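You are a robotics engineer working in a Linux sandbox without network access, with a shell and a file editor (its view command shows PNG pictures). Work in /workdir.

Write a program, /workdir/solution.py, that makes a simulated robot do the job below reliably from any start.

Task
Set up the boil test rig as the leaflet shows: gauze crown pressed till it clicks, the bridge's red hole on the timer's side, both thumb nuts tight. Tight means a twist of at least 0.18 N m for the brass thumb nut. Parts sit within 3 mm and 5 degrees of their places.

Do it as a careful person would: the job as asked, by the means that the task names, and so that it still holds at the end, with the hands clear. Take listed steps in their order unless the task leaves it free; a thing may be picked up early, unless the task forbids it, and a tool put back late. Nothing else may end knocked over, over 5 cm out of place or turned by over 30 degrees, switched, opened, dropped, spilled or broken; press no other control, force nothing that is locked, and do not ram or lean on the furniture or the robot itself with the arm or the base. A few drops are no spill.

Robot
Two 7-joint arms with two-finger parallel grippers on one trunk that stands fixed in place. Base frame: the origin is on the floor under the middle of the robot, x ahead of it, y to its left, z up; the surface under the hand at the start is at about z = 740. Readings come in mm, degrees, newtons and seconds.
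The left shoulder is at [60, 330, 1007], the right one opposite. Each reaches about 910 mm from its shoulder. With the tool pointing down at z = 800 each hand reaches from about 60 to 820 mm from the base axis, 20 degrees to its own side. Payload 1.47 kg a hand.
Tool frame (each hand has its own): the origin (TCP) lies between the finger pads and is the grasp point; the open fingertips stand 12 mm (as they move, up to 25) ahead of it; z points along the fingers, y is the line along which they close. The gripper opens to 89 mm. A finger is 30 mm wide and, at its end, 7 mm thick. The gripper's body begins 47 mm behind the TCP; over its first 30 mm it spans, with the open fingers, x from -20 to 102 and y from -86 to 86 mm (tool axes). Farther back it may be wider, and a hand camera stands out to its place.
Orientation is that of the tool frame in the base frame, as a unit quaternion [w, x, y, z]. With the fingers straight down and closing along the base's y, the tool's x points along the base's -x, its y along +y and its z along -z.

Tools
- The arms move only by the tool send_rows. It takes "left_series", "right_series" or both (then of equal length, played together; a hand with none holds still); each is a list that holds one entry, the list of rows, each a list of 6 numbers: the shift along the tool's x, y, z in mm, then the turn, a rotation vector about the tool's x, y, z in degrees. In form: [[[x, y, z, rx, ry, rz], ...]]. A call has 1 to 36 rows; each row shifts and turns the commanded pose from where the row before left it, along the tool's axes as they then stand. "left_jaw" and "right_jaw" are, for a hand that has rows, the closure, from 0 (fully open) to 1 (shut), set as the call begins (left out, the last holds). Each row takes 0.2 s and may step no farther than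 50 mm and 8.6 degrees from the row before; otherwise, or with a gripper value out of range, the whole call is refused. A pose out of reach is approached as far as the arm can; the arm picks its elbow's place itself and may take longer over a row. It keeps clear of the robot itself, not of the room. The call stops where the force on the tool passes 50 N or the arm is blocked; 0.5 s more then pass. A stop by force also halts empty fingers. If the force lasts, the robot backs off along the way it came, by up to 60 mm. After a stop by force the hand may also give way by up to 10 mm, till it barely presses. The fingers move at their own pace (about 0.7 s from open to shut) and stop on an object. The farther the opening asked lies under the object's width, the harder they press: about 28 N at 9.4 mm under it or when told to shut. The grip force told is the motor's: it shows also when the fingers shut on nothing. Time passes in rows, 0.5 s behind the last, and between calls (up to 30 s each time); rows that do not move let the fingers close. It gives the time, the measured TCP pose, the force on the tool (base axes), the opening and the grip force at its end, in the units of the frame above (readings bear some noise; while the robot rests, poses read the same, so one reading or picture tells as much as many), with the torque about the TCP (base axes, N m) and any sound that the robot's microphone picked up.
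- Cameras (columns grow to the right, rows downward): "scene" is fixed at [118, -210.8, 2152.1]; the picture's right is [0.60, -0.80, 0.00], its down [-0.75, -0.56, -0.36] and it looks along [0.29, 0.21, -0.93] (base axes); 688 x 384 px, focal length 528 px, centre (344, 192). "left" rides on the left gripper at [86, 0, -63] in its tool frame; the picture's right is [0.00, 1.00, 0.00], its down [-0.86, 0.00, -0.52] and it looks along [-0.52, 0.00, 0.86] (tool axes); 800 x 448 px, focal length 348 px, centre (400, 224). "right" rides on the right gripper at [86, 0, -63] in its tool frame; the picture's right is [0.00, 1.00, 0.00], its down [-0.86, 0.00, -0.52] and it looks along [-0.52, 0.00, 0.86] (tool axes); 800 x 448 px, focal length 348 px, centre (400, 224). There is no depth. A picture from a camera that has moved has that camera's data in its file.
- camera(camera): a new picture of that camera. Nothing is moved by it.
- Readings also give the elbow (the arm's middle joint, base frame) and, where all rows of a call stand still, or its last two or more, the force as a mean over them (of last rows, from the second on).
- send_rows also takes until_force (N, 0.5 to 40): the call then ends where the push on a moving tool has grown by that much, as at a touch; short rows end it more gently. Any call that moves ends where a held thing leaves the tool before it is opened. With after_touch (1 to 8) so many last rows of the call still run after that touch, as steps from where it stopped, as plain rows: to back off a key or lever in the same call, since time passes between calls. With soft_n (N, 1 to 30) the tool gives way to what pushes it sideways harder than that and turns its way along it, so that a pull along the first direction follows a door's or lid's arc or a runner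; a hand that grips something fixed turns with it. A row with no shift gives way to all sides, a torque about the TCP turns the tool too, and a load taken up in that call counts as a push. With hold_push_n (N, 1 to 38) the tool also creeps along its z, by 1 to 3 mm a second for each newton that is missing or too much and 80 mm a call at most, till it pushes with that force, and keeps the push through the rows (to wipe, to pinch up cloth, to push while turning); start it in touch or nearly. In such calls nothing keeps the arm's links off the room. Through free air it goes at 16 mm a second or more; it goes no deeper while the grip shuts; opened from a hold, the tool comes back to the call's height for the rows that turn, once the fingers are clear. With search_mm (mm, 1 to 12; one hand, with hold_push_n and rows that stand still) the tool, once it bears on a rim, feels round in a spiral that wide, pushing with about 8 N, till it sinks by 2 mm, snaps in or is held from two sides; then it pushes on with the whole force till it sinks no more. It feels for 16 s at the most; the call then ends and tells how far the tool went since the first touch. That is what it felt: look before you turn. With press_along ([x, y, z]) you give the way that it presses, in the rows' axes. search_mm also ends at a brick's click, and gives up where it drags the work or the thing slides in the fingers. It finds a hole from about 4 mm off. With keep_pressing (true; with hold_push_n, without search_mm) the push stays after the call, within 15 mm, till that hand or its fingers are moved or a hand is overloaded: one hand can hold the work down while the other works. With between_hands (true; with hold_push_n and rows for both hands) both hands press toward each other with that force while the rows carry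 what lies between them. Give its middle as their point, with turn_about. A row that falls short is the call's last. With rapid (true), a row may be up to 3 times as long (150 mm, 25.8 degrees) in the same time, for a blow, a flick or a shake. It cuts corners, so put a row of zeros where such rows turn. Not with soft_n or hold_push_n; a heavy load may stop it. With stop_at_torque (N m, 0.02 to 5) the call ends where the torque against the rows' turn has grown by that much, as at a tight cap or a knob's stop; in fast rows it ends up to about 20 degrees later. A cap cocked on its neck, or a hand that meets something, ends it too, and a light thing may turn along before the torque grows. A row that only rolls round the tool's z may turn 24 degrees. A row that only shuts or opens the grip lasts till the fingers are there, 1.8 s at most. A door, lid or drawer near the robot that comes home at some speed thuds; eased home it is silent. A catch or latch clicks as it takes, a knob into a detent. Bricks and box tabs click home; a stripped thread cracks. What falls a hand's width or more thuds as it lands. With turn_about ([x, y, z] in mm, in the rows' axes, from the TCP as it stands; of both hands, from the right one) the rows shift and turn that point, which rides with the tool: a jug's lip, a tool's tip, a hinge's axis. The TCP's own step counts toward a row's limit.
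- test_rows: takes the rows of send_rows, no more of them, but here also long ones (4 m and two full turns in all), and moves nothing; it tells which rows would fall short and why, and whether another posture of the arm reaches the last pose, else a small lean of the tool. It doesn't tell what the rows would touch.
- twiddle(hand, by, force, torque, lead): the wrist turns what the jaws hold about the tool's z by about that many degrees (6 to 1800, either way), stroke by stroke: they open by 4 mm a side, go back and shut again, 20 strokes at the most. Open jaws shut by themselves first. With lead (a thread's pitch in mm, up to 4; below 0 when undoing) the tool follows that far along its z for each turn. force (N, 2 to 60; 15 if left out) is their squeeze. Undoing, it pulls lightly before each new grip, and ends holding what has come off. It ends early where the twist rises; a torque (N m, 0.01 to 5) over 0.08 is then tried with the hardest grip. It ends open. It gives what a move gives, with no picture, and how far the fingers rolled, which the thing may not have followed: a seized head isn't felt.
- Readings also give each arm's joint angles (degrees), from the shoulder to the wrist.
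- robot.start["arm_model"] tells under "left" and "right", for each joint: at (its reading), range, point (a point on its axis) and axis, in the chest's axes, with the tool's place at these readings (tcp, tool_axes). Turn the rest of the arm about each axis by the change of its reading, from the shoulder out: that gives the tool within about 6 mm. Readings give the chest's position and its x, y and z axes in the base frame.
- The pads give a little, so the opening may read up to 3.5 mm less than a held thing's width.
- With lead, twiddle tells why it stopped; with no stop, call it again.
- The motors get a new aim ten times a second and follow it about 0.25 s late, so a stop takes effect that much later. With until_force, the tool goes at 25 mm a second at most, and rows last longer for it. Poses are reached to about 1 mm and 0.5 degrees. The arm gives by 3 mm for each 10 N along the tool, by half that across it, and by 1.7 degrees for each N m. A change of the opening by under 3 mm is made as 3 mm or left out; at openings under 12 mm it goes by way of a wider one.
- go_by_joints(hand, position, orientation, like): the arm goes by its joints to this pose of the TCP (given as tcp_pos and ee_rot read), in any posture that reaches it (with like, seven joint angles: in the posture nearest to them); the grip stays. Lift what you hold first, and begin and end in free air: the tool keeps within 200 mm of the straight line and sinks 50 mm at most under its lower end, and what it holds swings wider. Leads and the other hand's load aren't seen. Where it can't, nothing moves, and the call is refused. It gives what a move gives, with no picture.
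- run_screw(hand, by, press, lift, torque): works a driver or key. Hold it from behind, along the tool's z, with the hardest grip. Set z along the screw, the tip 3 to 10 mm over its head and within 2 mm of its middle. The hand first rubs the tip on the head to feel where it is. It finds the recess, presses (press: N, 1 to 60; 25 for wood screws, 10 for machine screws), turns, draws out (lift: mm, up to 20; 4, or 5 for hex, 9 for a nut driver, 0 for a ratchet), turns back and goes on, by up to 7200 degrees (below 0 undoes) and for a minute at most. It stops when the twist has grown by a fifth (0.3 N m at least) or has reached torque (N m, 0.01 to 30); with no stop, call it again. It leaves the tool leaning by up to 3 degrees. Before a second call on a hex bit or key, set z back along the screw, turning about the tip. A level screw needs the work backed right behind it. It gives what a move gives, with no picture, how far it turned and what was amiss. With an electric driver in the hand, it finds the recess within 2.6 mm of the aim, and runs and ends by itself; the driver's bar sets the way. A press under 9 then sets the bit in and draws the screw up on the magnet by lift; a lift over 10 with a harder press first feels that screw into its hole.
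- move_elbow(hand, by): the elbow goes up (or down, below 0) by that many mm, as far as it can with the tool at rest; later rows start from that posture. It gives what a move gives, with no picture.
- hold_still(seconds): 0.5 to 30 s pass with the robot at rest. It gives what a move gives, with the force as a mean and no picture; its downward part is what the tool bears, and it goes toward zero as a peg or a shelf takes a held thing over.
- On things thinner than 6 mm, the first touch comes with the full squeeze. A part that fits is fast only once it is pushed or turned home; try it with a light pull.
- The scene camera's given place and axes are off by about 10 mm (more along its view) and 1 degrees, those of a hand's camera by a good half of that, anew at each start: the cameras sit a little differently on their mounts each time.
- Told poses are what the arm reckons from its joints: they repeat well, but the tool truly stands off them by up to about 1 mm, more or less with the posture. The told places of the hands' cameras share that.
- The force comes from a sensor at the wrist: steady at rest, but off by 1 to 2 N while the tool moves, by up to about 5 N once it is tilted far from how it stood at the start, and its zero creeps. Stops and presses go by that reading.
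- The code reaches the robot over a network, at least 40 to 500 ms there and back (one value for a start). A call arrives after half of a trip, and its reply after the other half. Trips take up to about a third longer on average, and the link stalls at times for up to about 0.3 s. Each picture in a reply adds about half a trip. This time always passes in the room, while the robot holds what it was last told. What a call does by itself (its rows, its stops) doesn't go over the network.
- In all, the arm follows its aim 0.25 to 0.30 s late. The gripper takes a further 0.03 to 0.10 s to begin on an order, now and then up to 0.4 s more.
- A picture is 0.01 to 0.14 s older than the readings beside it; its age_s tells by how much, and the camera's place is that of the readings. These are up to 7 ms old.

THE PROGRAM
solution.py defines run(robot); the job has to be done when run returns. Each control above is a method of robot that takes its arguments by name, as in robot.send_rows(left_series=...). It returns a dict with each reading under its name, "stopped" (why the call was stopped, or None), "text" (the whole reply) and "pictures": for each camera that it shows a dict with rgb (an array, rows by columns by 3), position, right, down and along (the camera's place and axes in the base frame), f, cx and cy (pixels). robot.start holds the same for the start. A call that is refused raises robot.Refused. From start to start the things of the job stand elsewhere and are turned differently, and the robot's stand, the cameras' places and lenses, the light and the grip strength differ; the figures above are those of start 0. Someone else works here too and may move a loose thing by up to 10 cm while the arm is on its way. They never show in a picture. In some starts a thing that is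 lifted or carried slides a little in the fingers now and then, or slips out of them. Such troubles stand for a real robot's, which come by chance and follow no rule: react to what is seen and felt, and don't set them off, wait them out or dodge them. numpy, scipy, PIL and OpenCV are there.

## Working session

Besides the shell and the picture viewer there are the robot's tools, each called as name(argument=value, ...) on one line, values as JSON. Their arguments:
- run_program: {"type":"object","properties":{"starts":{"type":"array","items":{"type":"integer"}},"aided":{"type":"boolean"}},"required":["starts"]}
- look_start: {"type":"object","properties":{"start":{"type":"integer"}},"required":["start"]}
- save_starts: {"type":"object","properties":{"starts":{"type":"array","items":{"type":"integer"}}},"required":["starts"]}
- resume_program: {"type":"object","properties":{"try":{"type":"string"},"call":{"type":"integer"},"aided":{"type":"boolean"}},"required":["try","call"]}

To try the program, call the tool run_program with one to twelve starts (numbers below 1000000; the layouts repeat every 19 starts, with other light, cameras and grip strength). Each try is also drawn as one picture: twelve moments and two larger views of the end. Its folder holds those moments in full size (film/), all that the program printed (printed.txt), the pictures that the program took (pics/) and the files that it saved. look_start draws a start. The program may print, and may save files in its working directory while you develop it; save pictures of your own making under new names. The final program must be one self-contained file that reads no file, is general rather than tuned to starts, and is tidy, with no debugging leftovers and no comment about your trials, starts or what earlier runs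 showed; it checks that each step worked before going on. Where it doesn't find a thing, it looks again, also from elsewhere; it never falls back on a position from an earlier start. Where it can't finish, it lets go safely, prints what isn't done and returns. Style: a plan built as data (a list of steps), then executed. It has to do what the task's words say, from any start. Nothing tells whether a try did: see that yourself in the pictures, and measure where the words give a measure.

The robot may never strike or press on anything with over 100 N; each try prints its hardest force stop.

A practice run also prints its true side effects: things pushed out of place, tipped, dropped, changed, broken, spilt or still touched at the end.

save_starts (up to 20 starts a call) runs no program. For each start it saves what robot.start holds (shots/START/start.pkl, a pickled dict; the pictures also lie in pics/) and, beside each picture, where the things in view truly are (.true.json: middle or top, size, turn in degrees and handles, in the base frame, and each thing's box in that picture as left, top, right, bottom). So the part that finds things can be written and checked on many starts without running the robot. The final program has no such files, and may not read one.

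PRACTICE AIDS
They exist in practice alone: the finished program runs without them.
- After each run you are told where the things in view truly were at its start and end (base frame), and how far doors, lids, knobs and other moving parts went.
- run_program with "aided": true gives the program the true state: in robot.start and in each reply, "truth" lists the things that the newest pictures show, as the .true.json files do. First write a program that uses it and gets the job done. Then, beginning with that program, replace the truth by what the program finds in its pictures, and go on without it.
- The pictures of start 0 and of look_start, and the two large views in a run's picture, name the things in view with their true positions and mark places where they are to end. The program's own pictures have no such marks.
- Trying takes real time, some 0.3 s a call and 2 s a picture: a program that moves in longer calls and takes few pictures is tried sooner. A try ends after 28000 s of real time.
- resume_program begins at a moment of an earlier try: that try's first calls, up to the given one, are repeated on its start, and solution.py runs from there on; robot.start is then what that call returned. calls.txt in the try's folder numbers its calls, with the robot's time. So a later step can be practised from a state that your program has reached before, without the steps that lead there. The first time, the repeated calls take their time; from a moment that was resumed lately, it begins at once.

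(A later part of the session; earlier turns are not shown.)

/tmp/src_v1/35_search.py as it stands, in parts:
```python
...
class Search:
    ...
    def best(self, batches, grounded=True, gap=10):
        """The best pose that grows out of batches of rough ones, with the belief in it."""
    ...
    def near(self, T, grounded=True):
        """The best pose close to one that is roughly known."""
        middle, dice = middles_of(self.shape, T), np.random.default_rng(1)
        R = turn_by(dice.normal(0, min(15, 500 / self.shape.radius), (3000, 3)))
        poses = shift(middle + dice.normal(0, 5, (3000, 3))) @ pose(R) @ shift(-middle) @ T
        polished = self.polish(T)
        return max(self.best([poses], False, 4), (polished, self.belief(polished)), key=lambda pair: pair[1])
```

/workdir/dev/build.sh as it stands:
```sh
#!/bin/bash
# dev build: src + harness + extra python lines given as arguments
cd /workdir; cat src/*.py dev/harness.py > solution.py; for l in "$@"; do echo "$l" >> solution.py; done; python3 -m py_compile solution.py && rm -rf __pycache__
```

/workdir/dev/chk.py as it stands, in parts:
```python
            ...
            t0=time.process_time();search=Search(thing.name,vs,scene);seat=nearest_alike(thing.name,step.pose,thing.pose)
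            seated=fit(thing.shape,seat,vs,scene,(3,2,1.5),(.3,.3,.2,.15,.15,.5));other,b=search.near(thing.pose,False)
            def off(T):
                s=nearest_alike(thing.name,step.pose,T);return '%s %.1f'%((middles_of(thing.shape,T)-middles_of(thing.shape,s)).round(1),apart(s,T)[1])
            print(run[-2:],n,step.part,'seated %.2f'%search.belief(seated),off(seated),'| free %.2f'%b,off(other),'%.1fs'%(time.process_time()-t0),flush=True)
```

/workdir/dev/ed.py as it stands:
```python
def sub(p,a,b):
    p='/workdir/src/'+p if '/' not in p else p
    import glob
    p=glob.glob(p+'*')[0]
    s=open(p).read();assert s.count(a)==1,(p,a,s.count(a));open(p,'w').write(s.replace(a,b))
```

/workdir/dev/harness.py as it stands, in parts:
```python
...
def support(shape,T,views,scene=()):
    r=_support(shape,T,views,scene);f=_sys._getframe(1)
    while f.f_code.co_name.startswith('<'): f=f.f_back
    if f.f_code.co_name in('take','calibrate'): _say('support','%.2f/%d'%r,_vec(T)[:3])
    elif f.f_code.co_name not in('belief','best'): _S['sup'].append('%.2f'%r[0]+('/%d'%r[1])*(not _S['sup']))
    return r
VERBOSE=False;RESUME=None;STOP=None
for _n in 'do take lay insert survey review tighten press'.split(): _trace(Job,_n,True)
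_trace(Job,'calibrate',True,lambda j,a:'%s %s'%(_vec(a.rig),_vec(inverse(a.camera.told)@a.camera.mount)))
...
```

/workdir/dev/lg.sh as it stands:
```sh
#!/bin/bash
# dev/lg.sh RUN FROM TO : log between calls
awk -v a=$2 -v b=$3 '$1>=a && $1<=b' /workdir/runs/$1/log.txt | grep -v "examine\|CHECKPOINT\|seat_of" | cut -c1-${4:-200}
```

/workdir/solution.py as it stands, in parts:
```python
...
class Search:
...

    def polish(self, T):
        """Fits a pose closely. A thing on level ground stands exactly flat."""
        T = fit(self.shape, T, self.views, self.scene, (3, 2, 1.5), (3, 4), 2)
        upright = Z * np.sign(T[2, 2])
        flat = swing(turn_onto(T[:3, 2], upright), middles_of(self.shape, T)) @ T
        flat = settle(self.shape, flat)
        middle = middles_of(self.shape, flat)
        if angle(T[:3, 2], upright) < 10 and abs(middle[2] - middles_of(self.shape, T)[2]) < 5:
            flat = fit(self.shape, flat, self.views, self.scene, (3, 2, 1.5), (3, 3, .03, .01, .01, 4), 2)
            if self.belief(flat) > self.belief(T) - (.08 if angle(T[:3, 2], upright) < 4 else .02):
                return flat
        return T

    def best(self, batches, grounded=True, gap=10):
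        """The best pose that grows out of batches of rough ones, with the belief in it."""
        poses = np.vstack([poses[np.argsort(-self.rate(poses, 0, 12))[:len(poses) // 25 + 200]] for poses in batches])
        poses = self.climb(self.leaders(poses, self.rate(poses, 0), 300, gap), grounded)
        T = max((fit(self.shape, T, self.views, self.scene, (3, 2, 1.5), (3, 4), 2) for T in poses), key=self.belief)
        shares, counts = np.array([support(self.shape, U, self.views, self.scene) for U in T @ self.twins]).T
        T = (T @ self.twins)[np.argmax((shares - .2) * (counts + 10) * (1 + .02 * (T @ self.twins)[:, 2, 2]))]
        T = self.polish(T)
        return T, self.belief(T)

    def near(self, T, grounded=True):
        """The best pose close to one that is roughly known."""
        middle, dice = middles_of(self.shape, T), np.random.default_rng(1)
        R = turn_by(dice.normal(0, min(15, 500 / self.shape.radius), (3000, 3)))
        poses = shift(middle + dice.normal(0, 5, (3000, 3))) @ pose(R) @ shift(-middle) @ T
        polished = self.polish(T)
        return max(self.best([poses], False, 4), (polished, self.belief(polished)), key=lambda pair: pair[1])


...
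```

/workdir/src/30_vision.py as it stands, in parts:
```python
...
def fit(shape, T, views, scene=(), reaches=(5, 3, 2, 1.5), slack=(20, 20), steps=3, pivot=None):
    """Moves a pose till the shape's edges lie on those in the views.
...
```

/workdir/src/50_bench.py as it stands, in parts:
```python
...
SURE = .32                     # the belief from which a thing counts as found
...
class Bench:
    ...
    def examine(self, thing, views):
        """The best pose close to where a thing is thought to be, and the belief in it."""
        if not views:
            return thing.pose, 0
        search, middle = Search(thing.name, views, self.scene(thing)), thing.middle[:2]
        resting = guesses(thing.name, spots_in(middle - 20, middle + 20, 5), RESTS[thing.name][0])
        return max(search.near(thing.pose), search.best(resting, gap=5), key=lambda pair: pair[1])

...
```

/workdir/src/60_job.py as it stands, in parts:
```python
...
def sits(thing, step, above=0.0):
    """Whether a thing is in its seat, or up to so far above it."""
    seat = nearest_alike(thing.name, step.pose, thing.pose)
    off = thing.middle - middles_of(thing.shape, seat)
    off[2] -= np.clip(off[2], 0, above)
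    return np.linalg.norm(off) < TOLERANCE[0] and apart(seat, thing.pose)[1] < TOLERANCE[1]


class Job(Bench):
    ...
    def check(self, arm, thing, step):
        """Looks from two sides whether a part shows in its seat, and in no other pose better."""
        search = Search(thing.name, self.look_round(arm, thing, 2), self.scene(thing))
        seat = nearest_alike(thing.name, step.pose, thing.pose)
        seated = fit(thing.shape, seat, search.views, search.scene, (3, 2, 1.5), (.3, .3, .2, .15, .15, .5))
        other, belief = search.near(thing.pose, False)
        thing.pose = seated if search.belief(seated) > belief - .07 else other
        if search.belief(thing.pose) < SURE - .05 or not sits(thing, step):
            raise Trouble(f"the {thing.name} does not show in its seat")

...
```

View /tmp/a.png

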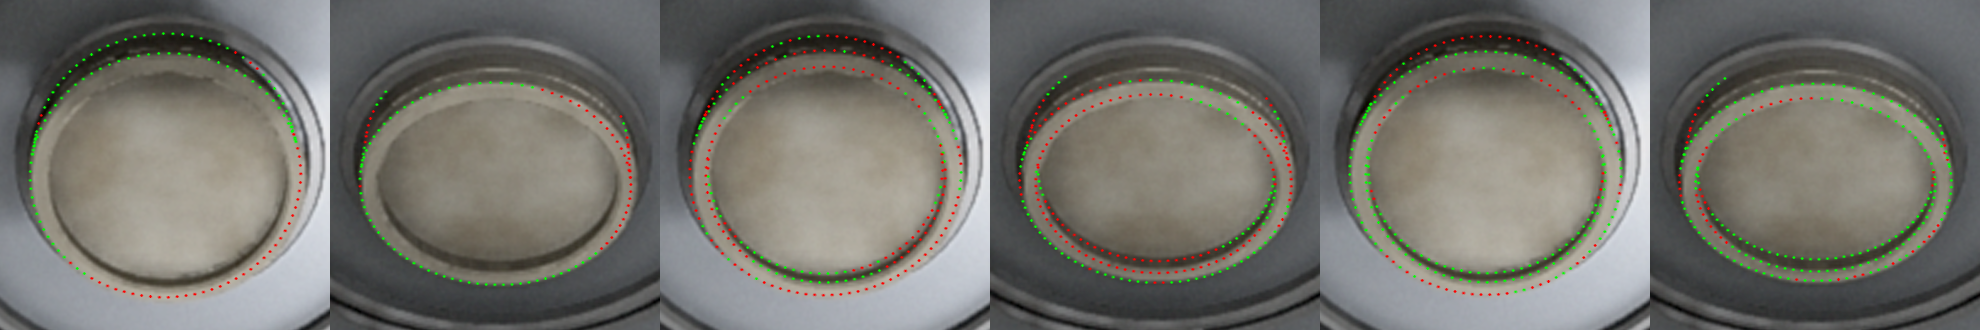

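```bash
cd /workdir; cat > /tmp/e3.py <<'EOF'
exec(open('/workdir/dev/ed.py').read())
sub('35','''        shares, counts = np.array([support(self.shape, U, self.views, self.scene) for U in T @ self.twins]).T
        T = (T @ self.twins)[np.argmax((shares - .2) * (counts + 10) * (1 + .02 * (T @ self.twins)[:, 2, 2]))]
        T = self.polish(T)
        return T, self.belief(T)
''','''        halves = [max(half, key=self.evidence) for half in np.array_split(T @ self.twins, 2) if len(half)]
        return self.choose(*map(self.polish, halves))
''')
sub('35','''        polished = self.polish(T)
        return max(self.best([poses], False, 4), (polished, self.belief(polished)), key=lambda pair: pair[1])
''','''        return self.choose(self.best([poses], False, 4)[0], self.polish(T))
''')
sub('35','''    def polish(self, T):''','''    def evidence(self, T):
        """How many edge samples speak for a pose beyond chance, and a little more if it is upright."""
        share, count = support(self.shape, T, self.views, self.scene)
        return (share - .2) * (count + 10) * (1 + .08 * T[2, 2] * np.sign(share - .2))

    def choose(self, *poses):
        """Of some poses at one place the one with the most evidence, and the belief in it."""
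        T = max(poses, key=self.evidence)
        return T, self.belief(T)

    def polish(self, T):''')
sub('50','''        return max(search.near(thing.pose), search.best(resting, gap=5), key=lambda pair: pair[1])''','''        found = search.near(thing.pose), search.best(resting, gap=5)
        return search.choose(*(T for T, belief in found if belief > .8 * max(found[0][1], found[1][1])))''')
sub('60','''        seated = fit(thing.shape, seat, search.views, search.scene, (3, 2, 1.5), (.3, .3, .2, .15, .15, .5))
        other, belief = search.near(thing.pose, False)
        thing.pose = seated if search.belief(seated) > belief - .07 else other
        if search.belief(thing.pose) < SURE - .05 or not sits(thing, step):
''','''        poses = fit(thing.shape, seat, search.views, search.scene, (4, 3, 2, 1.5), (.6, .6)), search.near(thing.pose, False)[0]
        shares = [support(thing.shape, T, search.views, search.scene)[0] for T in poses]
        thing.pose = poses[int(shares[1] > shares[0] + .12)]
        if max(shares) < .35 or not sits(thing, step):
''')
EOF
python3 /tmp/e3.py
sed -i 's/(3,2,1.5),(.3,.3,.2,.15,.15,.5));other,b=search.near(thing.pose,False)/(4,3,2,1.5),(.6,.6));other,b=search.near(thing.pose,False);b=support(thing.shape,other,vs,scene)[0]/; s/%search.belief(seated)/%support(thing.shape,seated,vs,scene)[0]/' dev/chk.py
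export OMP_NUM_THREADS=1; (python3 dev/chk.py 014_start0 014_start4 > /tmp/c1.txt 2>&1 &) ; python3 dev/chk.py 014_start13 014_start10 2>&1 | head -30; sleep 3; head -30 /tmp/c1.txt; cat dev/det.py
```

```text
13 102 pad seated 0.61 [-0.8 -0.2 -0.2] 0.1 | free 0.61 [-0.9 -0.2 -0. ] 0.0 1.2s
13 124 cup seated 0.48 [-0.5 -0.4  0.3] 0.5 | free 0.51 [-0.4 -0.5  1. ] 1.6 1.0s
13 163 wick seated 0.63 [ 0.1 -0.5 -0.4] 0.4 | free 0.43 [-0.6 -0.9  0.6] 1.0 1.0s
13 190 crown seated 0.58 [-0.4 -0.  -0.2] 0.6 | free 0.55 [-0.2 -0.1  0.4] 0.7 1.3s
13 212 stand seated 0.55 [-0.2 -0.1  0.5] 0.2 | free 0.53 [-0.1 -1.  -0.4] 4.4 2.9s
13 236 pot seated 0.62 [-0.1 -0.2 -0.6] 0.5 | free 0.62 [-0.1 -0.3 -0.6] 0.5 2.5s
13 260 lid seated 0.55 [-0.5 -0.7 -0.6] 0.5 | free 0.53 [-0.4 -0.4 -0.8] 0.5 1.3s
13 283 screen seated 0.58 [ 0.6 -0.5  0.6] 0.3 | free 0.60 [ 0.6 -1.   0. ] 0.1 1.5s
13 309 screen seated 0.60 [ 0.2 -0.5 -0.2] 0.7 | free 0.54 [ 0.4 -0.5 -0. ] 0.1 1.3s
13 337 post seated 0.70 [ 0.1  0.4 -0.4] 0.3 | free 0.68 [ 0.2  0.5 -0. ] 1.1 1.4s
13 382 post seated 0.59 [0.5 0.7 0.3] 0.5 | free 0.54 [0.7 0.3 0. ] 1.8 1.4s
13 405 bridge seated 0.71 [-0.4 -0.4  0.4] 1.0 | free 0.71 [-0.4 -0.5  0.4] 1.3 1.8s
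13 433 nut seated 0.55 [ 0.4  0.2 -0.3] 0.4 | free 0.37 [ 1.6 -0.1  2.8] 25.2 1.2s
13 461 nut seated 0.48 [ 0.   0.  -0.2] 0.3 | free 0.53 [ 0.8  0.2 -0.2] 1.5 1.1s
13 484 blue seated 0.69 [-0.6  0.7  0.1] 0.1 | free 0.69 [-0.7  0.8  0.2] 0.6 1.3s
13 512 red seated 0.64 [-0.2 -0.5 -0.1] 0.4 | free 0.62 [-0.2 -0.6 -0. ] 0.5 1.3s
13 535 timer seated 0.69 [ 0.7 -0.4  0.2] 0.5 | free 0.69 [ 0.8 -0.4  0.2] 0.8 1.4s
10 220 pad seated 0.55 [-0.1  0.  -0.1] 0.3 | free 0.55 [-0.1  0.1 -0. ] 0.0 1.4s
10 262 cup seated 0.47 [0.2 0.8 0.4] 0.4 | free 0.45 [ 0.2  0.8 -0.1] 0.8 1.4s
10 357 wick seated 0.57 [ 0.   0.8 -0.4] 0.3 | free 0.51 [0.1 0.8 1.7] 0.4 1.3s
t0 90 pad seated 0.73 [-0.2 -0.5  0. ] 0.4 | free 0.73 [-0.2 -0.5 -0. ] 0.0 1.1s
t0 112 cup seated 0.57 [0.2 0.1 0.2] 0.5 | free 0.48 [ 0.  -1.2  1.7] 0.4 1.0s
t0 134 wick seated 0.69 [ 0.4  1.3 -0.3] 0.4 | free 0.60 [0.2 0.6 1.1] 0.6 0.8s
t0 161 crown seated 0.63 [ 0.1 -0.1 -0.6] 0.9 | free 0.61 [0.6 0.  0.3] 0.9 0.9s
t0 195 stand seated 0.70 [ 0.4 -0.4  0.3] 0.3 | free 0.65 [ 0.3 -0.5 -0.4] 0.4 3.6s
t0 218 pot seated 0.56 [ 0.7  0.  -0.6] 0.2 | free 0.56 [ 0.8  0.  -0.7] 0.2 2.4s
t0 241 lid seated 0.56 [ 0.4 -1.3 -1. ] 0.3 | free 0.54 [ 1.1 -1.1 -1.3] 0.7 1.3s
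t0 288 screen seated 0.30 [-0.6 -0.  -0.2] 0.4 | free 0.43 [1.4 0.  3. ] 8.6 1.6s
t0 313 screen seated 0.63 [ 0.2 -0.2 -0.4] 0.7 | free 0.60 [ 0.1 -0.4 -0. ] 0.5 1.4s
t0 347 post seated 0.67 [-0.1 -0.  -0.4] 0.4 | free 0.64 [-0.2 -0.1 -0. ] 0.2 1.4s
t0 369 post seated 0.68 [-0.5 -0.3 -0.7] 0.2 | free 0.65 [-0.4 -0.3 -0. ] 0.4 1.9s
t0 394 bridge seated 0.79 [1.3 0.2 0.3] 0.5 | free 0.79 [1.4 0.2 0.3] 0.6 2.2s
t0 422 nut seated 0.62 [ 0.5  0.5 -0.2] 0.4 | free 0.41 [-3.3  0.1 -3.7] 30.0 1.3s
t0 451 nut seated 0.58 [ 0.2 -0.2  0. ] 0.4 | free 0.39 [-3.  -1.2 -2.6] 27.5 1.0s
t0 492 blue seated 0.67 [ 0.6 -0.2  0.4] 0.1 | free 0.70 [ 1.2 -0.2  0.3] 0.9 1.4s
t0 523 red seated 0.73 [-0.6 -0.9 -0.3] 0.4 | free 0.73 [-0.6 -1.  -0.3] 0.4 1.3s
t0 546 timer seated 0.73 [-0.1 -0.3  0.9] 0.2 | free 0.73 [-0.1 -0.3  1. ] 0.5 1.6s
t4 91 pad seated 0.55 [ 0.5 -0.1  0. ] 0.2 | free 0.54 [ 0.5 -0.1 -0. ] 0.0 1.3s
t4 116 cup seated 0.45 [ 0.4  0.4 -0.4] 0.4 | free 0.41 [ 0.1  0.2 -0.2] 0.6 1.1s
t4 139 wick seated 0.55 [-0.3 -0.4  0.5] 0.0 | free 0.62 [0.  0.8 1.1] 0.5 1.0s
exec(open('dev/core.py').read())
spots=spots_in((-290,-470),(180,470))
names=sys.argv[2:] or 'leaflet bridge post post timer nut nut cup wick crown lid pad blue red pot stand screen screen'.split()
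for s in eval(sys.argv[1]):
    vs,tr=survey(s);set_wood(vs);V=[v for v in vs if v.name=='board'];out=[];scene=[(SHAPES[k],np.eye(4)) for k in('board','plate')];txt=[];t=time.time()
    for n in names:
        sh=SHAPES[n];tilts=RESTS[n][0][:4 if n in('blue','red','screen') else 1]
        if n=='leaflet': T,b=Search(n,[v for v in vs if v.name!='board'],scene).best([pose(spin(Z,np.arange(-30,31,2))[:,None]@spin(Y,30),np.c_[spots_in((100,-120),(260,120)),np.full(600,-22)]).reshape(-1,4,4)],False)
        else: T,b=Search(n,V,scene).best(guesses(n,spots,tilts))
        out.append((n,T,b));scene.append((sh,T));T_=[x for m,x in tr if m==n]
        if n=='leaflet': txt.append(f'leaflet {b:.2f} ');continue
        c=carry(T,bbox(n));d=[np.linalg.norm(c-x['centre']) for x in T_];k=np.argmin(d);tl=angle(T[:3,2],Z);ok=d[k]<(4.5 if n in('screen','pot') else 3) and abs(tl-T_[k]['tilt'])<4.5
        if ok and n in('pot','timer','bridge','screen','stand','post') and T_[k]['tilt']<3: ok=abs((np.degrees(np.arctan2(T[1,0],T[0,0]))-90-T_[k]['yaw']+RESTS[n][1]/2)%RESTS[n][1]-RESTS[n][1]/2)<5
        txt.append('%s %.2f'%(n[:3],b)+('' if ok else '[d%.1f t%d/%d @%d,%d]'%(d[k],tl,T_[k]['tilt'],c[0],c[1])).replace('@','' if n!='nut' or d[k]<40 else '~'))
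    print(s,'%ds'%(time.time()-t),*txt,flush=True)
    pickle.dump(out,open(f'dev/det/det{s}.pkl','wb'))
```

```bash
cd /workdir; python3 - <<'EOF'
exec(open('/workdir/dev/ed.py').read())
sub('60','shares[0] + .12','shares[0] + .09')
sub('60','max(shares) < .35','max(shares) < .36')
EOF
sed -i "s/for _n in 'do take lay insert survey review tighten press'/for _n in 'do take lay insert survey review tighten press'/" dev/harness.py
dev/build.sh; python3 -m pyflakes solution.py 2>/dev/null | head
```

```text
(no output)
```

run_program(starts=[0,4,10,2,5,6,7,8], aided=true)

```text
start 0: the program ran to its end; ended at 646 s after 265 calls; force stops 0; side effects: none; picture: runs/017_start0/film.png
truly, at the start (base frame, mm): cream heat pad middle [424.0, 417.0, 755.0], turned -118.0 degrees; blue burner cup middle [419.0, 334.0, 756.0], turned -12.0 degrees; black felt wick middle [503.0, 410.0, 763.0], turned -173.0 degrees; tall mesh pot stand middle [616.0, 389.0, 784.0], turned 75.0 degrees; tapered test pot middle [478.0, -173.0, 781.0], turned -105.0 degrees; vented test pot lid middle [448.0, -296.0, 764.0], turned 43.0 degrees; half windscreen middle [776.0, 301.0, 791.0], turned 49.0 degrees; half windscreen middle [690.0, -162.0, 794.0], turned 70.0 degrees; square post middle [580.0, -205.0, 831.0], turned -90.0 degrees; square post middle [580.0, -275.0, 831.0], turned -90.0 degrees; thermometer bridge middle [535.0, 50.0, 757.0], turned -90.0 degrees; blue dial thermometer middle [612.0, -316.0, 769.0], turned 179.0 degrees; red dial thermometer middle [721.0, -290.0, 810.0], turned -90.0 degrees; yellow timer middle [480.0, -57.0, 761.0], turned -47.0 degrees; gauze crown middle [606.0, 293.0, 760.0], turned -123.0 degrees; brass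 thumb nut middle [480.0, 130.0, 759.0], turned 135.0 degrees
truly, at the end (base frame, mm): cream heat pad middle [666.0, 50.0, 768.0], turned -89.0 degrees; blue burner cup middle [666.0, 50.0, 778.0], turned -149.0 degrees; black felt wick middle [504.0, 409.0, 763.0], turned -175.0 degrees; tall mesh pot stand middle [616.0, 389.0, 784.0], turned 75.0 degrees; tapered test pot middle [478.0, -173.0, 781.0], turned -105.0 degrees; vented test pot lid middle [448.0, -296.0, 764.0], turned 43.0 degrees; half windscreen middle [776.0, 301.0, 791.0], turned 49.0 degrees; half windscreen middle [690.0, -162.0, 794.0], turned 70.0 degrees; square post middle [580.0, -205.0, 831.0], turned -90.0 degrees; square post middle [580.0, -275.0, 831.0], turned -90.0 degrees; thermometer bridge middle [535.0, 50.0, 757.0], turned -90.0 degrees; blue dial thermometer middle [615.0, -316.0, 769.0], turned 179.0 degrees; red dial thermometer middle [721.0, -290.0, 810.0], turned -90.0 degrees; yellow timer middle [480.0, -57.0, 761.0], turned -47.0 degrees; gauze crown middle [606.0, 293.0, 760.0], turned -123.0 degrees; brass thumb nut middle [480.0, 130.0, 759.0], turned 135.0 degrees
wick in the cup: the fingers did not get round the wick
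wick in the cup: the fingers did not get round the wick
wick in the cup: the fingers did not get round the wick
wick in the cup: the fingers did not get round the wick
wick in the cup: the fingers did not get round the wick
wick in the cup: the fingers did not get round the wick
wick in the cup: the fingers did not get round the wick
wick in the cup: the fingers did not get round the wick
Gave up: it failed too often. Not done: wick in the cup; gauze crown clicked onto the cup; mesh stand round the burner; pot on the stand; lid on the pot; far windscreen in the groove; near windscreen 
calls 265 sim 646 real 1490 cpu 309

start 4: the program ran to its end; ended at 732 s after 267 calls; force stops 0; side effects: none; picture: runs/017_start4/film.png
truly, at the start (base frame, mm): cream heat pad middle [465.0, 63.0, 758.0], turned 150.0 degrees; blue burner cup middle [419.0, 184.0, 756.0], turned 164.0 degrees; black felt wick middle [480.0, 301.0, 756.0], turned -167.0 degrees; tall mesh pot stand middle [639.0, 302.0, 779.0], turned -38.0 degrees; tapered test pot middle [449.0, -276.0, 781.0], turned -155.0 degrees; vented test pot lid middle [450.0, -422.0, 764.0], turned -67.0 degrees; half windscreen middle [709.0, 143.0, 794.0], turned 154.0 degrees; half windscreen middle [679.0, -336.0, 794.0], turned 65.0 degrees; square post middle [580.0, -355.0, 831.0], turned -90.0 degrees; square post middle [580.0, -425.0, 831.0], turned -90.0 degrees; thermometer bridge middle [535.0, -100.0, 757.0], turned -90.0 degrees; blue dial thermometer middle [656.0, -440.0, 799.0], turned -90.0 degrees; red dial thermometer middle [722.0, -440.0, 810.0], turned -90.0 degrees; yellow timer middle [550.0, -490.0, 756.0], turned -180.0 degrees; gauze crown middle [583.0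, 155.0, 760.0], turned 67.0 degrees; brass thumb nut middle [470.0, -55.0, 759.0], turned -90.0 degrees
truly, at the end (base frame, mm): cream heat pad middle [666.0, -100.0, 768.0], turned 141.0 degrees; blue burner cup middle [666.0, -100.0, 778.0], turned 104.0 degrees; black felt wick middle [483.0, 302.0, 751.0], turned -168.0 degrees; tall mesh pot stand middle [639.0, 302.0, 779.0], turned -38.0 degrees; tapered test pot middle [449.0, -276.0, 781.0], turned -155.0 degrees; vented test pot lid middle [450.0, -422.0, 764.0], turned -67.0 degrees; half windscreen middle [709.0, 143.0, 794.0], turned 154.0 degrees; half windscreen middle [679.0, -336.0, 794.0], turned 65.0 degrees; square post middle [580.0, -355.0, 831.0], turned -90.0 degrees; square post middle [580.0, -425.0, 831.0], turned -90.0 degrees; thermometer bridge middle [535.0, -100.0, 757.0], turned -90.0 degrees; blue dial thermometer middle [656.0, -440.0, 799.0], turned -90.0 degrees; red dial thermometer middle [722.0, -440.0, 810.0], turned -90.0 degrees; yellow timer middle [550.0, -490.0, 756.0], turned -180.0 degrees; gauze crown middle [583.0, 155.0, 760.0], turned 67.0 degrees; brass thumb nut middle [470.0, -55.0, 759.0], turned -90.0 degrees
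wick in the cup: the fingers did not get round the wick
wick in the cup: the fingers did not get round the wick
wick in the cup: the fingers did not get round the wick
wick in the cup: the fingers did not get round the wick
wick in the cup: the fingers did not get round the wick
wick in the cup: the fingers did not get round the wick
wick in the cup: the fingers did not get round the wick
wick in the cup: the fingers did not get round the wick
Gave up: it failed too often. Not done: wick in the cup; gauze crown clicked onto the cup; mesh stand round the burner; pot on the stand; lid on the pot; far windscreen in the groove; near windscreen 
calls 267 sim 732 real 1516 cpu 310

start 10: the program ran to its end; ended at 1524 s after 484 calls; force stops 0; side effects: none; picture: runs/017_start10/film.png
truly, at the start (base frame, mm): cream heat pad middle [525.0, 150.0, 758.0], turned 92.0 degrees; blue burner cup middle [533.0, 223.0, 760.0], turned -90.0 degrees; black felt wick middle [472.0, 297.0, 758.0], turned -123.0 degrees; tall mesh pot stand middle [629.0, 321.0, 784.0], turned -8.0 degrees; tapered test pot middle [498.0, -193.0, 781.0], turned 150.0 degrees; vented test pot lid middle [543.0, -403.0, 764.0], turned -78.0 degrees; half windscreen middle [752.0, 206.0, 794.0], turned 50.0 degrees; half windscreen middle [823.0, -207.0, 790.0], turned 177.0 degrees; square post middle [630.0, -305.0, 831.0], turned -90.0 degrees; square post middle [630.0, -375.0, 831.0], turned -90.0 degrees; thermometer bridge middle [585.0, -50.0, 757.0], turned -90.0 degrees; blue dial thermometer middle [686.0, -331.0, 769.0], turned -149.0 degrees; red dial thermometer middle [772.0, -390.0, 810.0], turned -90.0 degrees; yellow timer middle [662.0, -245.0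, 761.0], turned 141.0 degrees; gauze crown middle [635.0, 197.0, 760.0], turned -73.0 degrees; brass thumb nut middle [509.0, 53.0, 759.0], turned -4.0 degrees
truly, at the end (base frame, mm): cream heat pad middle [715.0, -50.0, 768.0], turned 19.0 degrees; blue burner cup middle [716.0, -51.0, 778.0], turned 128.0 degrees; black felt wick middle [473.0, 294.0, 758.0], turned -124.0 degrees; tall mesh pot stand middle [629.0, 321.0, 784.0], turned -8.0 degrees; tapered test pot middle [498.0, -193.0, 781.0], turned 150.0 degrees; vented test pot lid middle [543.0, -403.0, 764.0], turned -78.0 degrees; half windscreen middle [752.0, 206.0, 794.0], turned 50.0 degrees; half windscreen middle [823.0, -207.0, 790.0], turned 177.0 degrees; square post middle [630.0, -305.0, 831.0], turned -90.0 degrees; square post middle [630.0, -375.0, 831.0], turned -90.0 degrees; thermometer bridge middle [585.0, -50.0, 757.0], turned -90.0 degrees; blue dial thermometer middle [689.0, -329.0, 769.0], turned -149.0 degrees; red dial thermometer middle [772.0, -390.0, 810.0], turned -90.0 degrees; yellow timer middle [662.0, -245.0, 761.0], turned 141.0 degrees; gauze crown middle [635.0, 197.0, 760.0], turned -73.0 degrees; brass thumb nut middle [509.0, 53.0, 759.0], turned -4.0 degrees
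wick in the cup: the fingers did not get round the wick
wick in the cup: the fingers did not get round the wick
wick in the cup: the fingers did not get round the wick
wick in the cup: the fingers did not get round the wick
wick in the cup: the fingers did not get round the wick
wick in the cup: the fingers did not get round the wick
wick in the cup: the fingers did not get round the wick
wick in the cup: the fingers did not get round the wick
Gave up: it failed too often. Not done: wick in the cup; gauze crown clicked onto the cup; mesh stand round the burner; pot on the stand; lid on the pot; far windscreen in the groove; near windscreen 
calls 484 sim 1524 real 2176 cpu 632

start 2: the program ran to its end; ended at 709 s after 262 calls; force stops 0; side effects: none; picture: runs/017_start2/film.png
truly, at the start (base frame, mm): cream heat pad middle [483.0, 185.0, 758.0], turned -90.0 degrees; blue burner cup middle [483.0, 273.0, 760.0], turned -90.0 degrees; black felt wick middle [447.0, 392.0, 758.0], turned 130.0 degrees; tall mesh pot stand middle [598.0, 328.0, 784.0], turned -77.0 degrees; tapered test pot middle [471.0, -191.0, 781.0], turned -76.0 degrees; vented test pot lid middle [471.0, -334.0, 764.0], turned -112.0 degrees; half windscreen middle [793.0, 304.0, 789.0], turned 48.0 degrees; half windscreen middle [708.0, -210.0, 794.0], turned 17.0 degrees; square post middle [580.0, -255.0, 831.0], turned -90.0 degrees; square post middle [580.0, -325.0, 831.0], turned -90.0 degrees; thermometer bridge middle [535.0, 0.0, 757.0], turned -90.0 degrees; blue dial thermometer middle [669.0, -301.0, 769.0], turned -86.0 degrees; red dial thermometer middle [721.0, -340.0, 810.0], turned -90.0 degrees; yellow timer middle [632.0, -374.0,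 761.0], turned 2.0 degrees; gauze crown middle [599.0, 169.0, 760.0], turned 1.0 degrees; brass thumb nut middle [424.0, 72.0, 750.0], turned 51.0 degrees
truly, at the end (base frame, mm): cream heat pad middle [665.0, 0.0, 768.0], turned 155.0 degrees; blue burner cup middle [664.0, 1.0, 778.0], turned 15.0 degrees; black felt wick middle [449.0, 391.0, 758.0], turned 128.0 degrees; tall mesh pot stand middle [598.0, 328.0, 784.0], turned -77.0 degrees; tapered test pot middle [471.0, -191.0, 781.0], turned -76.0 degrees; vented test pot lid middle [471.0, -334.0, 764.0], turned -112.0 degrees; half windscreen middle [793.0, 304.0, 789.0], turned 48.0 degrees; half windscreen middle [708.0, -210.0, 794.0], turned 17.0 degrees; square post middle [580.0, -255.0, 831.0], turned -90.0 degrees; square post middle [580.0, -325.0, 831.0], turned -90.0 degrees; thermometer bridge middle [535.0, 0.0, 757.0], turned -90.0 degrees; blue dial thermometer middle [669.0, -304.0, 769.0], turned -86.0 degrees; red dial thermometer middle [721.0, -340.0, 810.0], turned -90.0 degrees; yellow timer middle [632.0, -374.0, 761.0], turned 2.0 degrees; gauze crown middle [599.0, 169.0, 760.0], turned 1.0 degrees; brass thumb nut middle [423.0, 72.0, 750.0], turned 51.0 degrees
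wick in the cup: the fingers did not get round the wick
wick in the cup: the fingers did not get round the wick
wick in the cup: the fingers did not get round the wick
wick in the cup: the fingers did not get round the wick
wick in the cup: the fingers did not get round the wick
wick in the cup: the fingers did not get round the wick
wick in the cup: the fingers did not get round the wick
wick in the cup: the fingers did not get round the wick
Gave up: it failed too often. Not done: wick in the cup; gauze crown clicked onto the cup; mesh stand round the burner; pot on the stand; lid on the pot; far windscreen in the groove; near windscreen 
calls 262 sim 709 real 1459 cpu 301

start 5: the program ran to its end; ended at 871 s after 303 calls; force stops 0; side effects: none; picture: runs/017_start5/film.png
truly, at the start (base frame, mm): cream heat pad middle [329.0, 39.0, 756.0], turned 84.0 degrees; blue burner cup middle [376.0, 207.0, 760.0], turned -113.0 degrees; black felt wick middle [528.0, 121.0, 763.0], turned -112.0 degrees; tall mesh pot stand middle [513.0, 202.0, 784.0], turned -7.0 degrees; tapered test pot middle [358.0, -279.0, 781.0], turned 102.0 degrees; vented test pot lid middle [360.0, -381.0, 764.0], turned -72.0 degrees; half windscreen middle [645.0, 137.0, 790.0], turned -126.0 degrees; half windscreen middle [646.0, -330.0, 794.0], turned 119.0 degrees; square post middle [480.0, -355.0, 831.0], turned -90.0 degrees; square post middle [480.0, -425.0, 831.0], turned -90.0 degrees; thermometer bridge middle [435.0, -100.0, 757.0], turned -90.0 degrees; blue dial thermometer middle [508.0, -499.0, 757.0], turned -135.0 degrees; red dial thermometer middle [622.0, -440.0, 810.0], turned -90.0 degrees; yellow timer middle [473.0, -492.0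, 757.0], turned -52.0 degrees; gauze crown middle [508.0, 298.0, 755.0], turned 90.0 degrees; brass thumb nut middle [404.0, 128.0, 759.0], turned -61.0 degrees
truly, at the end (base frame, mm): cream heat pad middle [566.0, -99.0, 768.0], turned 119.0 degrees; blue burner cup middle [566.0, -99.0, 778.0], turned -46.0 degrees; black felt wick middle [477.0, 104.0, 763.0], turned -116.0 degrees; tall mesh pot stand middle [513.0, 202.0, 784.0], turned -7.0 degrees; tapered test pot middle [358.0, -279.0, 781.0], turned 102.0 degrees; vented test pot lid middle [360.0, -381.0, 764.0], turned -72.0 degrees; half windscreen middle [645.0, 137.0, 790.0], turned -126.0 degrees; half windscreen middle [646.0, -330.0, 794.0], turned 119.0 degrees; square post middle [480.0, -355.0, 831.0], turned -90.0 degrees; square post middle [480.0, -425.0, 831.0], turned -90.0 degrees; thermometer bridge middle [435.0, -100.0, 757.0], turned -90.0 degrees; blue dial thermometer middle [507.0, -499.0, 757.0], turned -137.0 degrees; red dial thermometer middle [622.0, -440.0, 810.0], turned -90.0 degrees; yellow timer middle [473.0, -492.0, 757.0], turned -52.0 degrees; gauze crown middle [508.0, 298.0, 755.0], turned 90.0 degrees; brass thumb nut middle [404.0, 128.0, 759.0], turned -61.0 degrees
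wick in the cup: the fingers did not get round the wick
wick in the cup: the fingers did not get round the wick
wick in the cup: the fingers did not get round the wick
wick in the cup: the fingers did not get round the wick
wick in the cup: the fingers did not get round the wick
wick in the cup: the fingers did not get round the wick
wick in the cup: the fingers did not get round the wick
wick in the cup: the fingers did not get round the wick
Gave up: it failed too often. Not done: wick in the cup; gauze crown clicked onto the cup; mesh stand round the burner; pot on the stand; lid on the pot; far windscreen in the groove; near windscreen 
calls 303 sim 871 real 1605 cpu 328

start 6: the program ran to its end; ended at 694 s after 267 calls; force stops 0; side effects: none; picture: runs/017_start6/film.png
truly, at the start (base frame, mm): cream heat pad middle [437.0, 218.0, 758.0], turned 11.0 degrees; blue burner cup middle [495.0, 450.0, 755.0], turned -22.0 degrees; black felt wick middle [371.0, 416.0, 758.0], turned -172.0 degrees; tall mesh pot stand middle [524.0, 337.0, 784.0], turned 26.0 degrees; tapered test pot middle [464.0, -133.0, 781.0], turned -5.0 degrees; vented test pot lid middle [410.0, -272.0, 764.0], turned 167.0 degrees; half windscreen middle [666.0, 333.0, 794.0], turned 17.0 degrees; half windscreen middle [741.0, -27.0, 782.0], turned -91.0 degrees; square post middle [530.0, -205.0, 831.0], turned -90.0 degrees; square post middle [530.0, -275.0, 831.0], turned -90.0 degrees; thermometer bridge middle [485.0, 50.0, 757.0], turned -90.0 degrees; blue dial thermometer middle [572.0, -297.0, 761.0], turned -5.0 degrees; red dial thermometer middle [671.0, -290.0, 810.0], turned -90.0 degrees; yellow timer middle [496.0, -321.0, 761.0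], turned 12.0 degrees; gauze crown middle [557.0, 211.0, 760.0], turned 89.0 degrees; brass thumb nut middle [367.0, 212.0, 747.0], turned 5.0 degrees
truly, at the end (base frame, mm): cream heat pad middle [616.0, 50.0, 768.0], turned -5.0 degrees; blue burner cup middle [616.0, 49.0, 778.0], turned -97.0 degrees; black felt wick middle [372.0, 415.0, 758.0], turned -165.0 degrees; tall mesh pot stand middle [524.0, 337.0, 784.0], turned 26.0 degrees; half windscreen middle [666.0, 333.0, 794.0], turned 17.0 degrees; half windscreen middle [741.0, -27.0, 782.0], turned -91.0 degrees; thermometer bridge middle [485.0, 50.0, 757.0], turned -90.0 degrees; blue dial thermometer middle [572.0, -297.0, 761.0], turned -5.0 degrees; red dial thermometer middle [671.0, -290.0, 810.0], turned -90.0 degrees; gauze crown middle [557.0, 211.0, 760.0], turned 89.0 degrees; brass thumb nut middle [367.0, 212.0, 747.0], turned 5.0 degrees; brass thumb nut middle [406.0, -37.0, 759.0], turned -25.0 degrees
wick in the cup: the fingers did not get round the wick
wick in the cup: the fingers did not get round the wick
wick in the cup: the fingers did not get round the wick
wick in the cup: the fingers did not get round the wick
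wick in the cup: the fingers did not get round the wick
wick in the cup: the fingers did not get round the wick
wick in the cup: the fingers did not get round the wick
wick in the cup: the fingers did not get round the wick
Gave up: it failed too often. Not done: wick in the cup; gauze crown clicked onto the cup; mesh stand round the burner; pot on the stand; lid on the pot; far windscreen in the groove; near windscreen 
calls 267 sim 694 real 1514 cpu 315

start 7: the program ran to its end; ended at 732 s after 294 calls; force stops 0; side effects: none; picture: runs/017_start7/film.png
truly, at the start (base frame, mm): cream heat pad middle [447.0, 237.0, 758.0], turned -103.0 degrees; blue burner cup middle [614.0, 308.0, 760.0], turned -115.0 degrees; black felt wick middle [491.0, 322.0, 763.0], turned 176.0 degrees; tall mesh pot stand middle [530.0, 250.0, 784.0], turned -90.0 degrees; tapered test pot middle [417.0, -229.0, 781.0], turned -81.0 degrees; vented test pot lid middle [433.0, -411.0, 764.0], turned -74.0 degrees; half windscreen middle [674.0, 174.0, 794.0], turned -76.0 degrees; half windscreen middle [640.0, -278.0, 794.0], turned -56.0 degrees; square post middle [530.0, -305.0, 831.0], turned -90.0 degrees; square post middle [530.0, -375.0, 831.0], turned -90.0 degrees; thermometer bridge middle [485.0, -50.0, 757.0], turned -90.0 degrees; blue dial thermometer middle [606.0, -390.0, 799.0], turned -90.0 degrees; red dial thermometer middle [700.0, -433.0, 754.0], turned -68.0 degrees; yellow timer middle [516.0, -265.0, 761.0], turned -163.0 degrees; gauze crown middle [558.0, 128.0, 760.0], turned -177.0 degrees; brass thumb nut middle [447.0, 146.0, 759.0], turned -108.0 degrees
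truly, at the end (base frame, mm): cream heat pad middle [615.0, -50.0, 768.0], turned -8.0 degrees; blue burner cup middle [615.0, -50.0, 778.0], turned 117.0 degrees; black felt wick middle [435.0, 254.0, 763.0], turned -163.0 degrees; tall mesh pot stand middle [530.0, 250.0, 784.0], turned -90.0 degrees; tapered test pot middle [417.0, -229.0, 781.0], turned -81.0 degrees; vented test pot lid middle [433.0, -411.0, 764.0], turned -74.0 degrees; half windscreen middle [674.0, 174.0, 794.0], turned -76.0 degrees; half windscreen middle [640.0, -278.0, 794.0], turned -56.0 degrees; square post middle [530.0, -305.0, 831.0], turned -90.0 degrees; square post middle [530.0, -375.0, 831.0], turned -90.0 degrees; thermometer bridge middle [485.0, -50.0, 757.0], turned -90.0 degrees; blue dial thermometer middle [606.0, -390.0, 799.0], turned -90.0 degrees; red dial thermometer middle [700.0, -433.0, 754.0], turned -68.0 degrees; yellow timer middle [516.0, -265.0, 761.0], turned -163.0 degrees; gauze crown middle [558.0, 128.0, 760.0], turned -177.0 degrees; brass thumb nut middle [447.0, 146.0, 759.0], turned -108.0 degrees
wick in the cup: the fingers did not get round the wick
wick in the cup: the fingers did not get round the wick
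wick in the cup: the fingers did not get round the wick
wick in the cup: the fingers did not get round the wick
wick in the cup: the fingers did not get round the wick
wick in the cup: the fingers did not get round the wick
wick in the cup: the wick does not show where it was
wick in the cup: the fingers did not get round the wick
Gave up: it failed too often. Not done: wick in the cup; gauze crown clicked onto the cup; mesh stand round the burner; pot on the stand; lid on the pot; far windscreen in the groove; near windscreen 
calls 294 sim 732 real 1585 cpu 352

start 8: the program ran to its end; ended at 680 s after 267 calls; force stops 0; side effects: none; picture: runs/017_start8/film.png
truly, at the start (base frame, mm): cream heat pad middle [362.0, 142.0, 758.0], turned 99.0 degrees; blue burner cup middle [383.0, 273.0, 760.0], turned -90.0 degrees; black felt wick middle [326.0, 374.0, 759.0], turned 12.0 degrees; tall mesh pot stand middle [480.0, 300.0, 784.0], turned -90.0 degrees; tapered test pot middle [330.0, -137.0, 782.0], turned -120.0 degrees; vented test pot lid middle [403.0, -357.0, 764.0], turned -162.0 degrees; half windscreen middle [583.0, 303.0, 794.0], turned -71.0 degrees; half windscreen middle [587.0, -171.0, 794.0], turned -173.0 degrees; square post middle [480.0, -255.0, 831.0], turned -90.0 degrees; square post middle [480.0, -325.0, 831.0], turned -90.0 degrees; thermometer bridge middle [435.0, 0.0, 757.0], turned -90.0 degrees; blue dial thermometer middle [556.0, -340.0, 799.0], turned -90.0 degrees; red dial thermometer middle [415.0, -282.0, 762.0], turned 83.0 degrees; yellow timer middle [450.0, -146.0, 761.0], turned 83.0 degrees; gauze crown middle [361.0, 61.0, 760.0], turned -120.0 degrees; brass thumb nut middle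 [538.0, 175.0, 759.0], turned 123.0 degrees
truly, at the end (base frame, mm): cream heat pad middle [564.0, 0.0, 768.0], turned 154.0 degrees; blue burner cup middle [564.0, 1.0, 778.0], turned -151.0 degrees; black felt wick middle [324.0, 374.0, 758.0], turned 15.0 degrees; tall mesh pot stand middle [480.0, 300.0, 784.0], turned -90.0 degrees; tapered test pot middle [330.0, -137.0, 782.0], turned -120.0 degrees; vented test pot lid middle [403.0, -357.0, 764.0], turned -162.0 degrees; half windscreen middle [583.0, 303.0, 794.0], turned -71.0 degrees; half windscreen middle [587.0, -171.0, 794.0], turned -173.0 degrees; square post middle [480.0, -255.0, 831.0], turned -90.0 degrees; square post middle [480.0, -325.0, 831.0], turned -90.0 degrees; thermometer bridge middle [435.0, 0.0, 757.0], turned -90.0 degrees; blue dial thermometer middle [556.0, -340.0, 799.0], turned -90.0 degrees; red dial thermometer middle [416.0, -282.0, 762.0], turned 83.0 degrees; yellow timer middle [450.0, -146.0, 761.0], turned 83.0 degrees; gauze crown middle [361.0, 61.0, 760.0], turned -120.0 degrees; brass thumb nut middle [538.0, 175.0, 759.0], turned 123.0 degrees
wick in the cup: the fingers did not get round the wick
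wick in the cup: the fingers did not get round the wick
wick in the cup: the fingers did not get round the wick
wick in the cup: the fingers did not get round the wick
wick in the cup: the fingers did not get round the wick
wick in the cup: the fingers did not get round the wick
wick in the cup: the fingers did not get round the wick
wick in the cup: the fingers did not get round the wick
Gave up: it failed too often. Not done: wick in the cup; gauze crown clicked onto the cup; mesh stand round the burner; pot on the stand; lid on the pot; far windscreen in the groove; near windscreen 
calls 267 sim 680 real 1412 cpu 329
```

```bash
cd /workdir; dev/lg.sh 017_start0 110 150 | head -24; for s in 0 4 10 2 5 6 7 8; do echo $s $(grep "CHECKPOINT" runs/017_start$s/log.txt | tr -s ' ' | tr '\n' ' ') $(grep -c go_by runs/017_start$s/log.txt); done; grep -h "locate\|examine" runs/017_start10/log.txt | cut -c1-150 | head -60
```

```text
 111 < inspect [-0.9 -0.6 30.1 0.8 147.4 1.3] err[-1.4 -0.5 -0.4] t1/2 0.48/243 0.54 0.56 0.54 0.42 0.31 0.43
 112 . l until_force=3.0 p [0.1 -1. 40.1] F [1.3 -0.6 0.5] w 52.0 25.4 stopped in row 8 TOUCH
 112 < lower 2.00 
 113 . l left_jaw=0.26 p [0.1 -1. 40. ] F [1.1 -0.7 -0.1] w 65.2 0.0
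 118 < check <cup [0.6 -0.2 14.5] t0> off 0.6 0.2 err[-1. -0.3 -0.2] t0/0 0.39/528 0.44 0.41 0.48 0.41 0.46 0.57
 118 PRINT Done: burner cup on the pad
 118 > do 'wick in the cu' [275s/850s]
 124 < locate True <wick [-162.2 360.4 0.4] t0>err[-0.2 0.4 -1. ] t0/0
 124 > take Move(left wick c1.5 w43 p4 lean4/4 seat) [288s/868s]
 126 support 0.82/116 [-162.1 360. -10.6]
 127 . l until_force=5 p [-160.9 360.6 25.1] F [0.2 0. -0.3] w 56.0 0.0
 128 . l left_jaw=0.62 p [-160.5 360.3 25.8] F [-0.1 -0.4 1.6] w 35.2 3.4
 129 . l left_jaw=0.37 p [-160.7 360.2 24.8] F [-0.3 0.1 0. ] w 56.0 0.0
 130 PRINT wick in the cup: the fingers did not get round the wick
 136 < locate True <wick [-161.8 360.2 0.5] t0>err[0.1 0.3 -0.9] t0/0
 136 > take Move(left wick c1.5 w43 p4 lean4/4 seat) [315s/908s]
 138 support 0.83/116 [-162.1 359.7 -10.5]
 139 . l until_force=5 p [-159.9 359.9 25.2] F [0. 0.3 0. ] w 56.0 0.0
 140 . l left_jaw=0.62 p [-160.1 359.9 25.4] F [-0.1 0.5 0.7] w 35.2 3.1
 141 . l left_jaw=0.37 p [-160.5 360.6 25.3] F [-0.2 0.4 0. ] w 56.0 0.1
 142 PRINT wick in the cup: the fingers did not get round the wick
 148 < locate True <wick [-161.6 358.9 0.3] t1>err[-0.7 -0.1 -1. ] t1/0
 148 > take Move(left wick c1.5 w43 p4 lean4/4 seat) [343s/948s]
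 150 support 0.79/115 [-161.4 359.1 -10.7]
0 72 CHECKPOINT 0 94 CHECKPOINT 1 118 CHECKPOINT 2 8
4 72 CHECKPOINT 0 95 CHECKPOINT 1 119 CHECKPOINT 2 7
10 140 CHECKPOINT 0 171 CHECKPOINT 1 199 CHECKPOINT 2 20
2 72 CHECKPOINT 0 94 CHECKPOINT 1 117 CHECKPOINT 2 6
5 74 CHECKPOINT 0 101 CHECKPOINT 1 126 CHECKPOINT 2 16
6 76 CHECKPOINT 0 100 CHECKPOINT 1 122 CHECKPOINT 2 9
7 82 CHECKPOINT 0 105 CHECKPOINT 1 129 CHECKPOINT 2 9
8 68 CHECKPOINT 0 93 CHECKPOINT 1 116 CHECKPOINT 2 8
  77 < examine ([-212.1 -135.5 -15.6 13. -4.8 179.2] 0.11) 0.10/862 0.10 0.10 0.10 0.10 0.10 0.10
  90 < examine ([-218.3 -135.1 41.1 -54. 161.7 -13.8] 0.13) 0.13/752 0.13 0.13 0.13 0.13 0.13 0.13
 121 < examine ([-210.5 -139.5 -16.8 -1.6 -4.7 151.8] 0.14) 0.12/800 0.12 0.12 0.12 0.12 0.12 0.12
 131 < examine ([23.8 598.5 -46.7 5.9 -1.4 79.3] 0.11) 0.13/1458 0.13 0.13 0.13 0.13 0.13 0.13
 140 < examine ([43.6 454.9 -45.1 -36. -2.4 129.5] 0.14) 0.14/1458 0.14 0.14 0.14 0.13 0.13 0.14
 140 < locate False <stand [23.2 461.4 2.2] t12>err[110.8 90.3 -21.6] t12/0
 150 < examine ([-189.2 200.3 -10. 0. 0. -17.1] 0.52) 0.45/432 0.37 0.46 0.52 0.52 0.53 0.51
 150 < locate True <pad [-189.2 200.3 -3.8] t0>err[1.6 1. 0.3] t0/0
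 181 < examine ([-180.7 273.7 -10.3 0. -0. -173.9] 0.45) 0.39/827 0.36 0.39 0.36 0.39 0.42 0.43
 181 < locate True <cup [-180.7 273.7 -3.7] t0>err[2.2 1.3 0.3] t0/0
 207 < examine ([-236.9 348.1 -13.7 0.4 -23. -1.4] 0.54) 0.62/318 0.62 0.61 0.61 0.61 0.62 0.62
 207 < locate True <wick [-241.2 348. -3.6] t23>err[2.9 1.8 0.8] t23/24
 219 < examine ([-237.5 347.1 -13.8 -1.6 -22.3 1.4] 0.49) 0.54/333 0.54 0.55 0.55 0.55 0.54 0.52
 219 < locate True <wick [-241.7 347.3 -3.6] t22>err[2.4 1.1 0.8] t22/24
 233 < examine ([-236.7 347.1 -13.3 2.1 -23.3 -10.5] 0.52) 0.61/327 0.61 0.62 0.62 0.62 0.62 0.61
 233 < locate True <wick [-241. 347.1 -3.2] t23>err[2. 1.9 1.1] t23/25
 270 < examine ([21.9 459.1 -39.6 3.5 7.4 64.7] 0.13) 0.14/1458 0.14 0.14 0.14 0.14 0.14 0.14
 283 < examine ([-84.3 370.4 -10.4 -0. 0. 81.4] 0.30) 0.36/1458 0.35 0.34 0.34 0.33 0.33 0.33
 316 < examine ([-84.4 370.3 -10.4 -0. -0. 81. ] 0.29) 0.36/1458 0.36 0.35 0.35 0.36 0.35 0.35
 322 < examine ([-84.6 370.6 -10.4 0. 0. 82.9] 0.28) 0.36/1458 0.37 0.36 0.35 0.35 0.35 0.34
 328 < examine ([-84. 370.7 -10.4 -0. -0. 80.2] 0.25) 0.30/1458 0.30 0.29 0.29 0.29 0.29 0.29
 328 < locate False <stand [-84.5 370.6 23.2] t0>err[2.6 0. -0.6] t0/0
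 334 < examine ([-236.1 346.6 -13.5 1.9 -24.6 -6.3] 0.54) 0.63/334 0.63 0.63 0.63 0.63 0.63 0.62
 334 < locate True <wick [-240.7 346.5 -3.5] t25>err[3.3 1.2 0.8] t25/24
 348 < examine ([-235.9 345.9 -13.7 1.1 -24.1 -6.5] 0.52) 0.58/329 0.58 0.57 0.57 0.57 0.58 0.58
 348 < locate True <wick [-240.4 345.9 -3.7] t24>err[2.6 0.7 0.7] t24/25
 362 < examine ([-235.5 345.7 -13.5 -1.5 -25.7 3.9] 0.54) 0.61/329 0.61 0.62 0.62 0.62 0.62 0.61
 362 < locate True <wick [-240.3 345.9 -3.6] t26>err[2.8 1.6 0.8] t26/26
 399 < examine ([-84.4 370.4 -10.4 -0. -0. -98.7] 0.27) 0.33/1458 0.34 0.33 0.33 0.33 0.33 0.33
 414 < examine ([-84.2 369.9 -10.4 -0. -0. -99.4] 0.27) 0.31/1458 0.30 0.30 0.30 0.30 0.30 0.30
 447 < examine ([-84.3 370.3 -10.4 -0. -0. -99.2] 0.29) 0.38/1458 0.38 0.37 0.37 0.37 0.37 0.37
 453 < examine ([-84.1 370.1 -10.4 -0. 0. 81.6] 0.29) 0.39/1458 0.37 0.37 0.37 0.37 0.37 0.36
 459 < examine ([-83.8 370.4 -10.4 0. 0. -97.3] 0.25) 0.31/1458 0.30 0.30 0.30 0.30 0.30 0.30
 459 < locate False <stand [-84.3 370.4 23.2] t0>err[2.8 -0.2 -0.6] t0/0
 465 < examine ([-236.4 345.8 -13.2 -0.8 -23.2 4.5] 0.53) 0.61/318 0.61 0.61 0.61 0.61 0.61 0.60
 465 < locate True <wick [-240.7 345.8 -3.1] t23>err[2.3 1.6 1.2] t23/25
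 477 < examine ([-235.7 344.9 -13.3 6.3 -24.8 -30.7] 0.52) 0.55/342 0.55 0.58 0.58 0.58 0.57 0.56
 477 < locate True <wick [-240.4 345.1 -3.3] t25>err[2.6 0.8 1. ] t25/25
```

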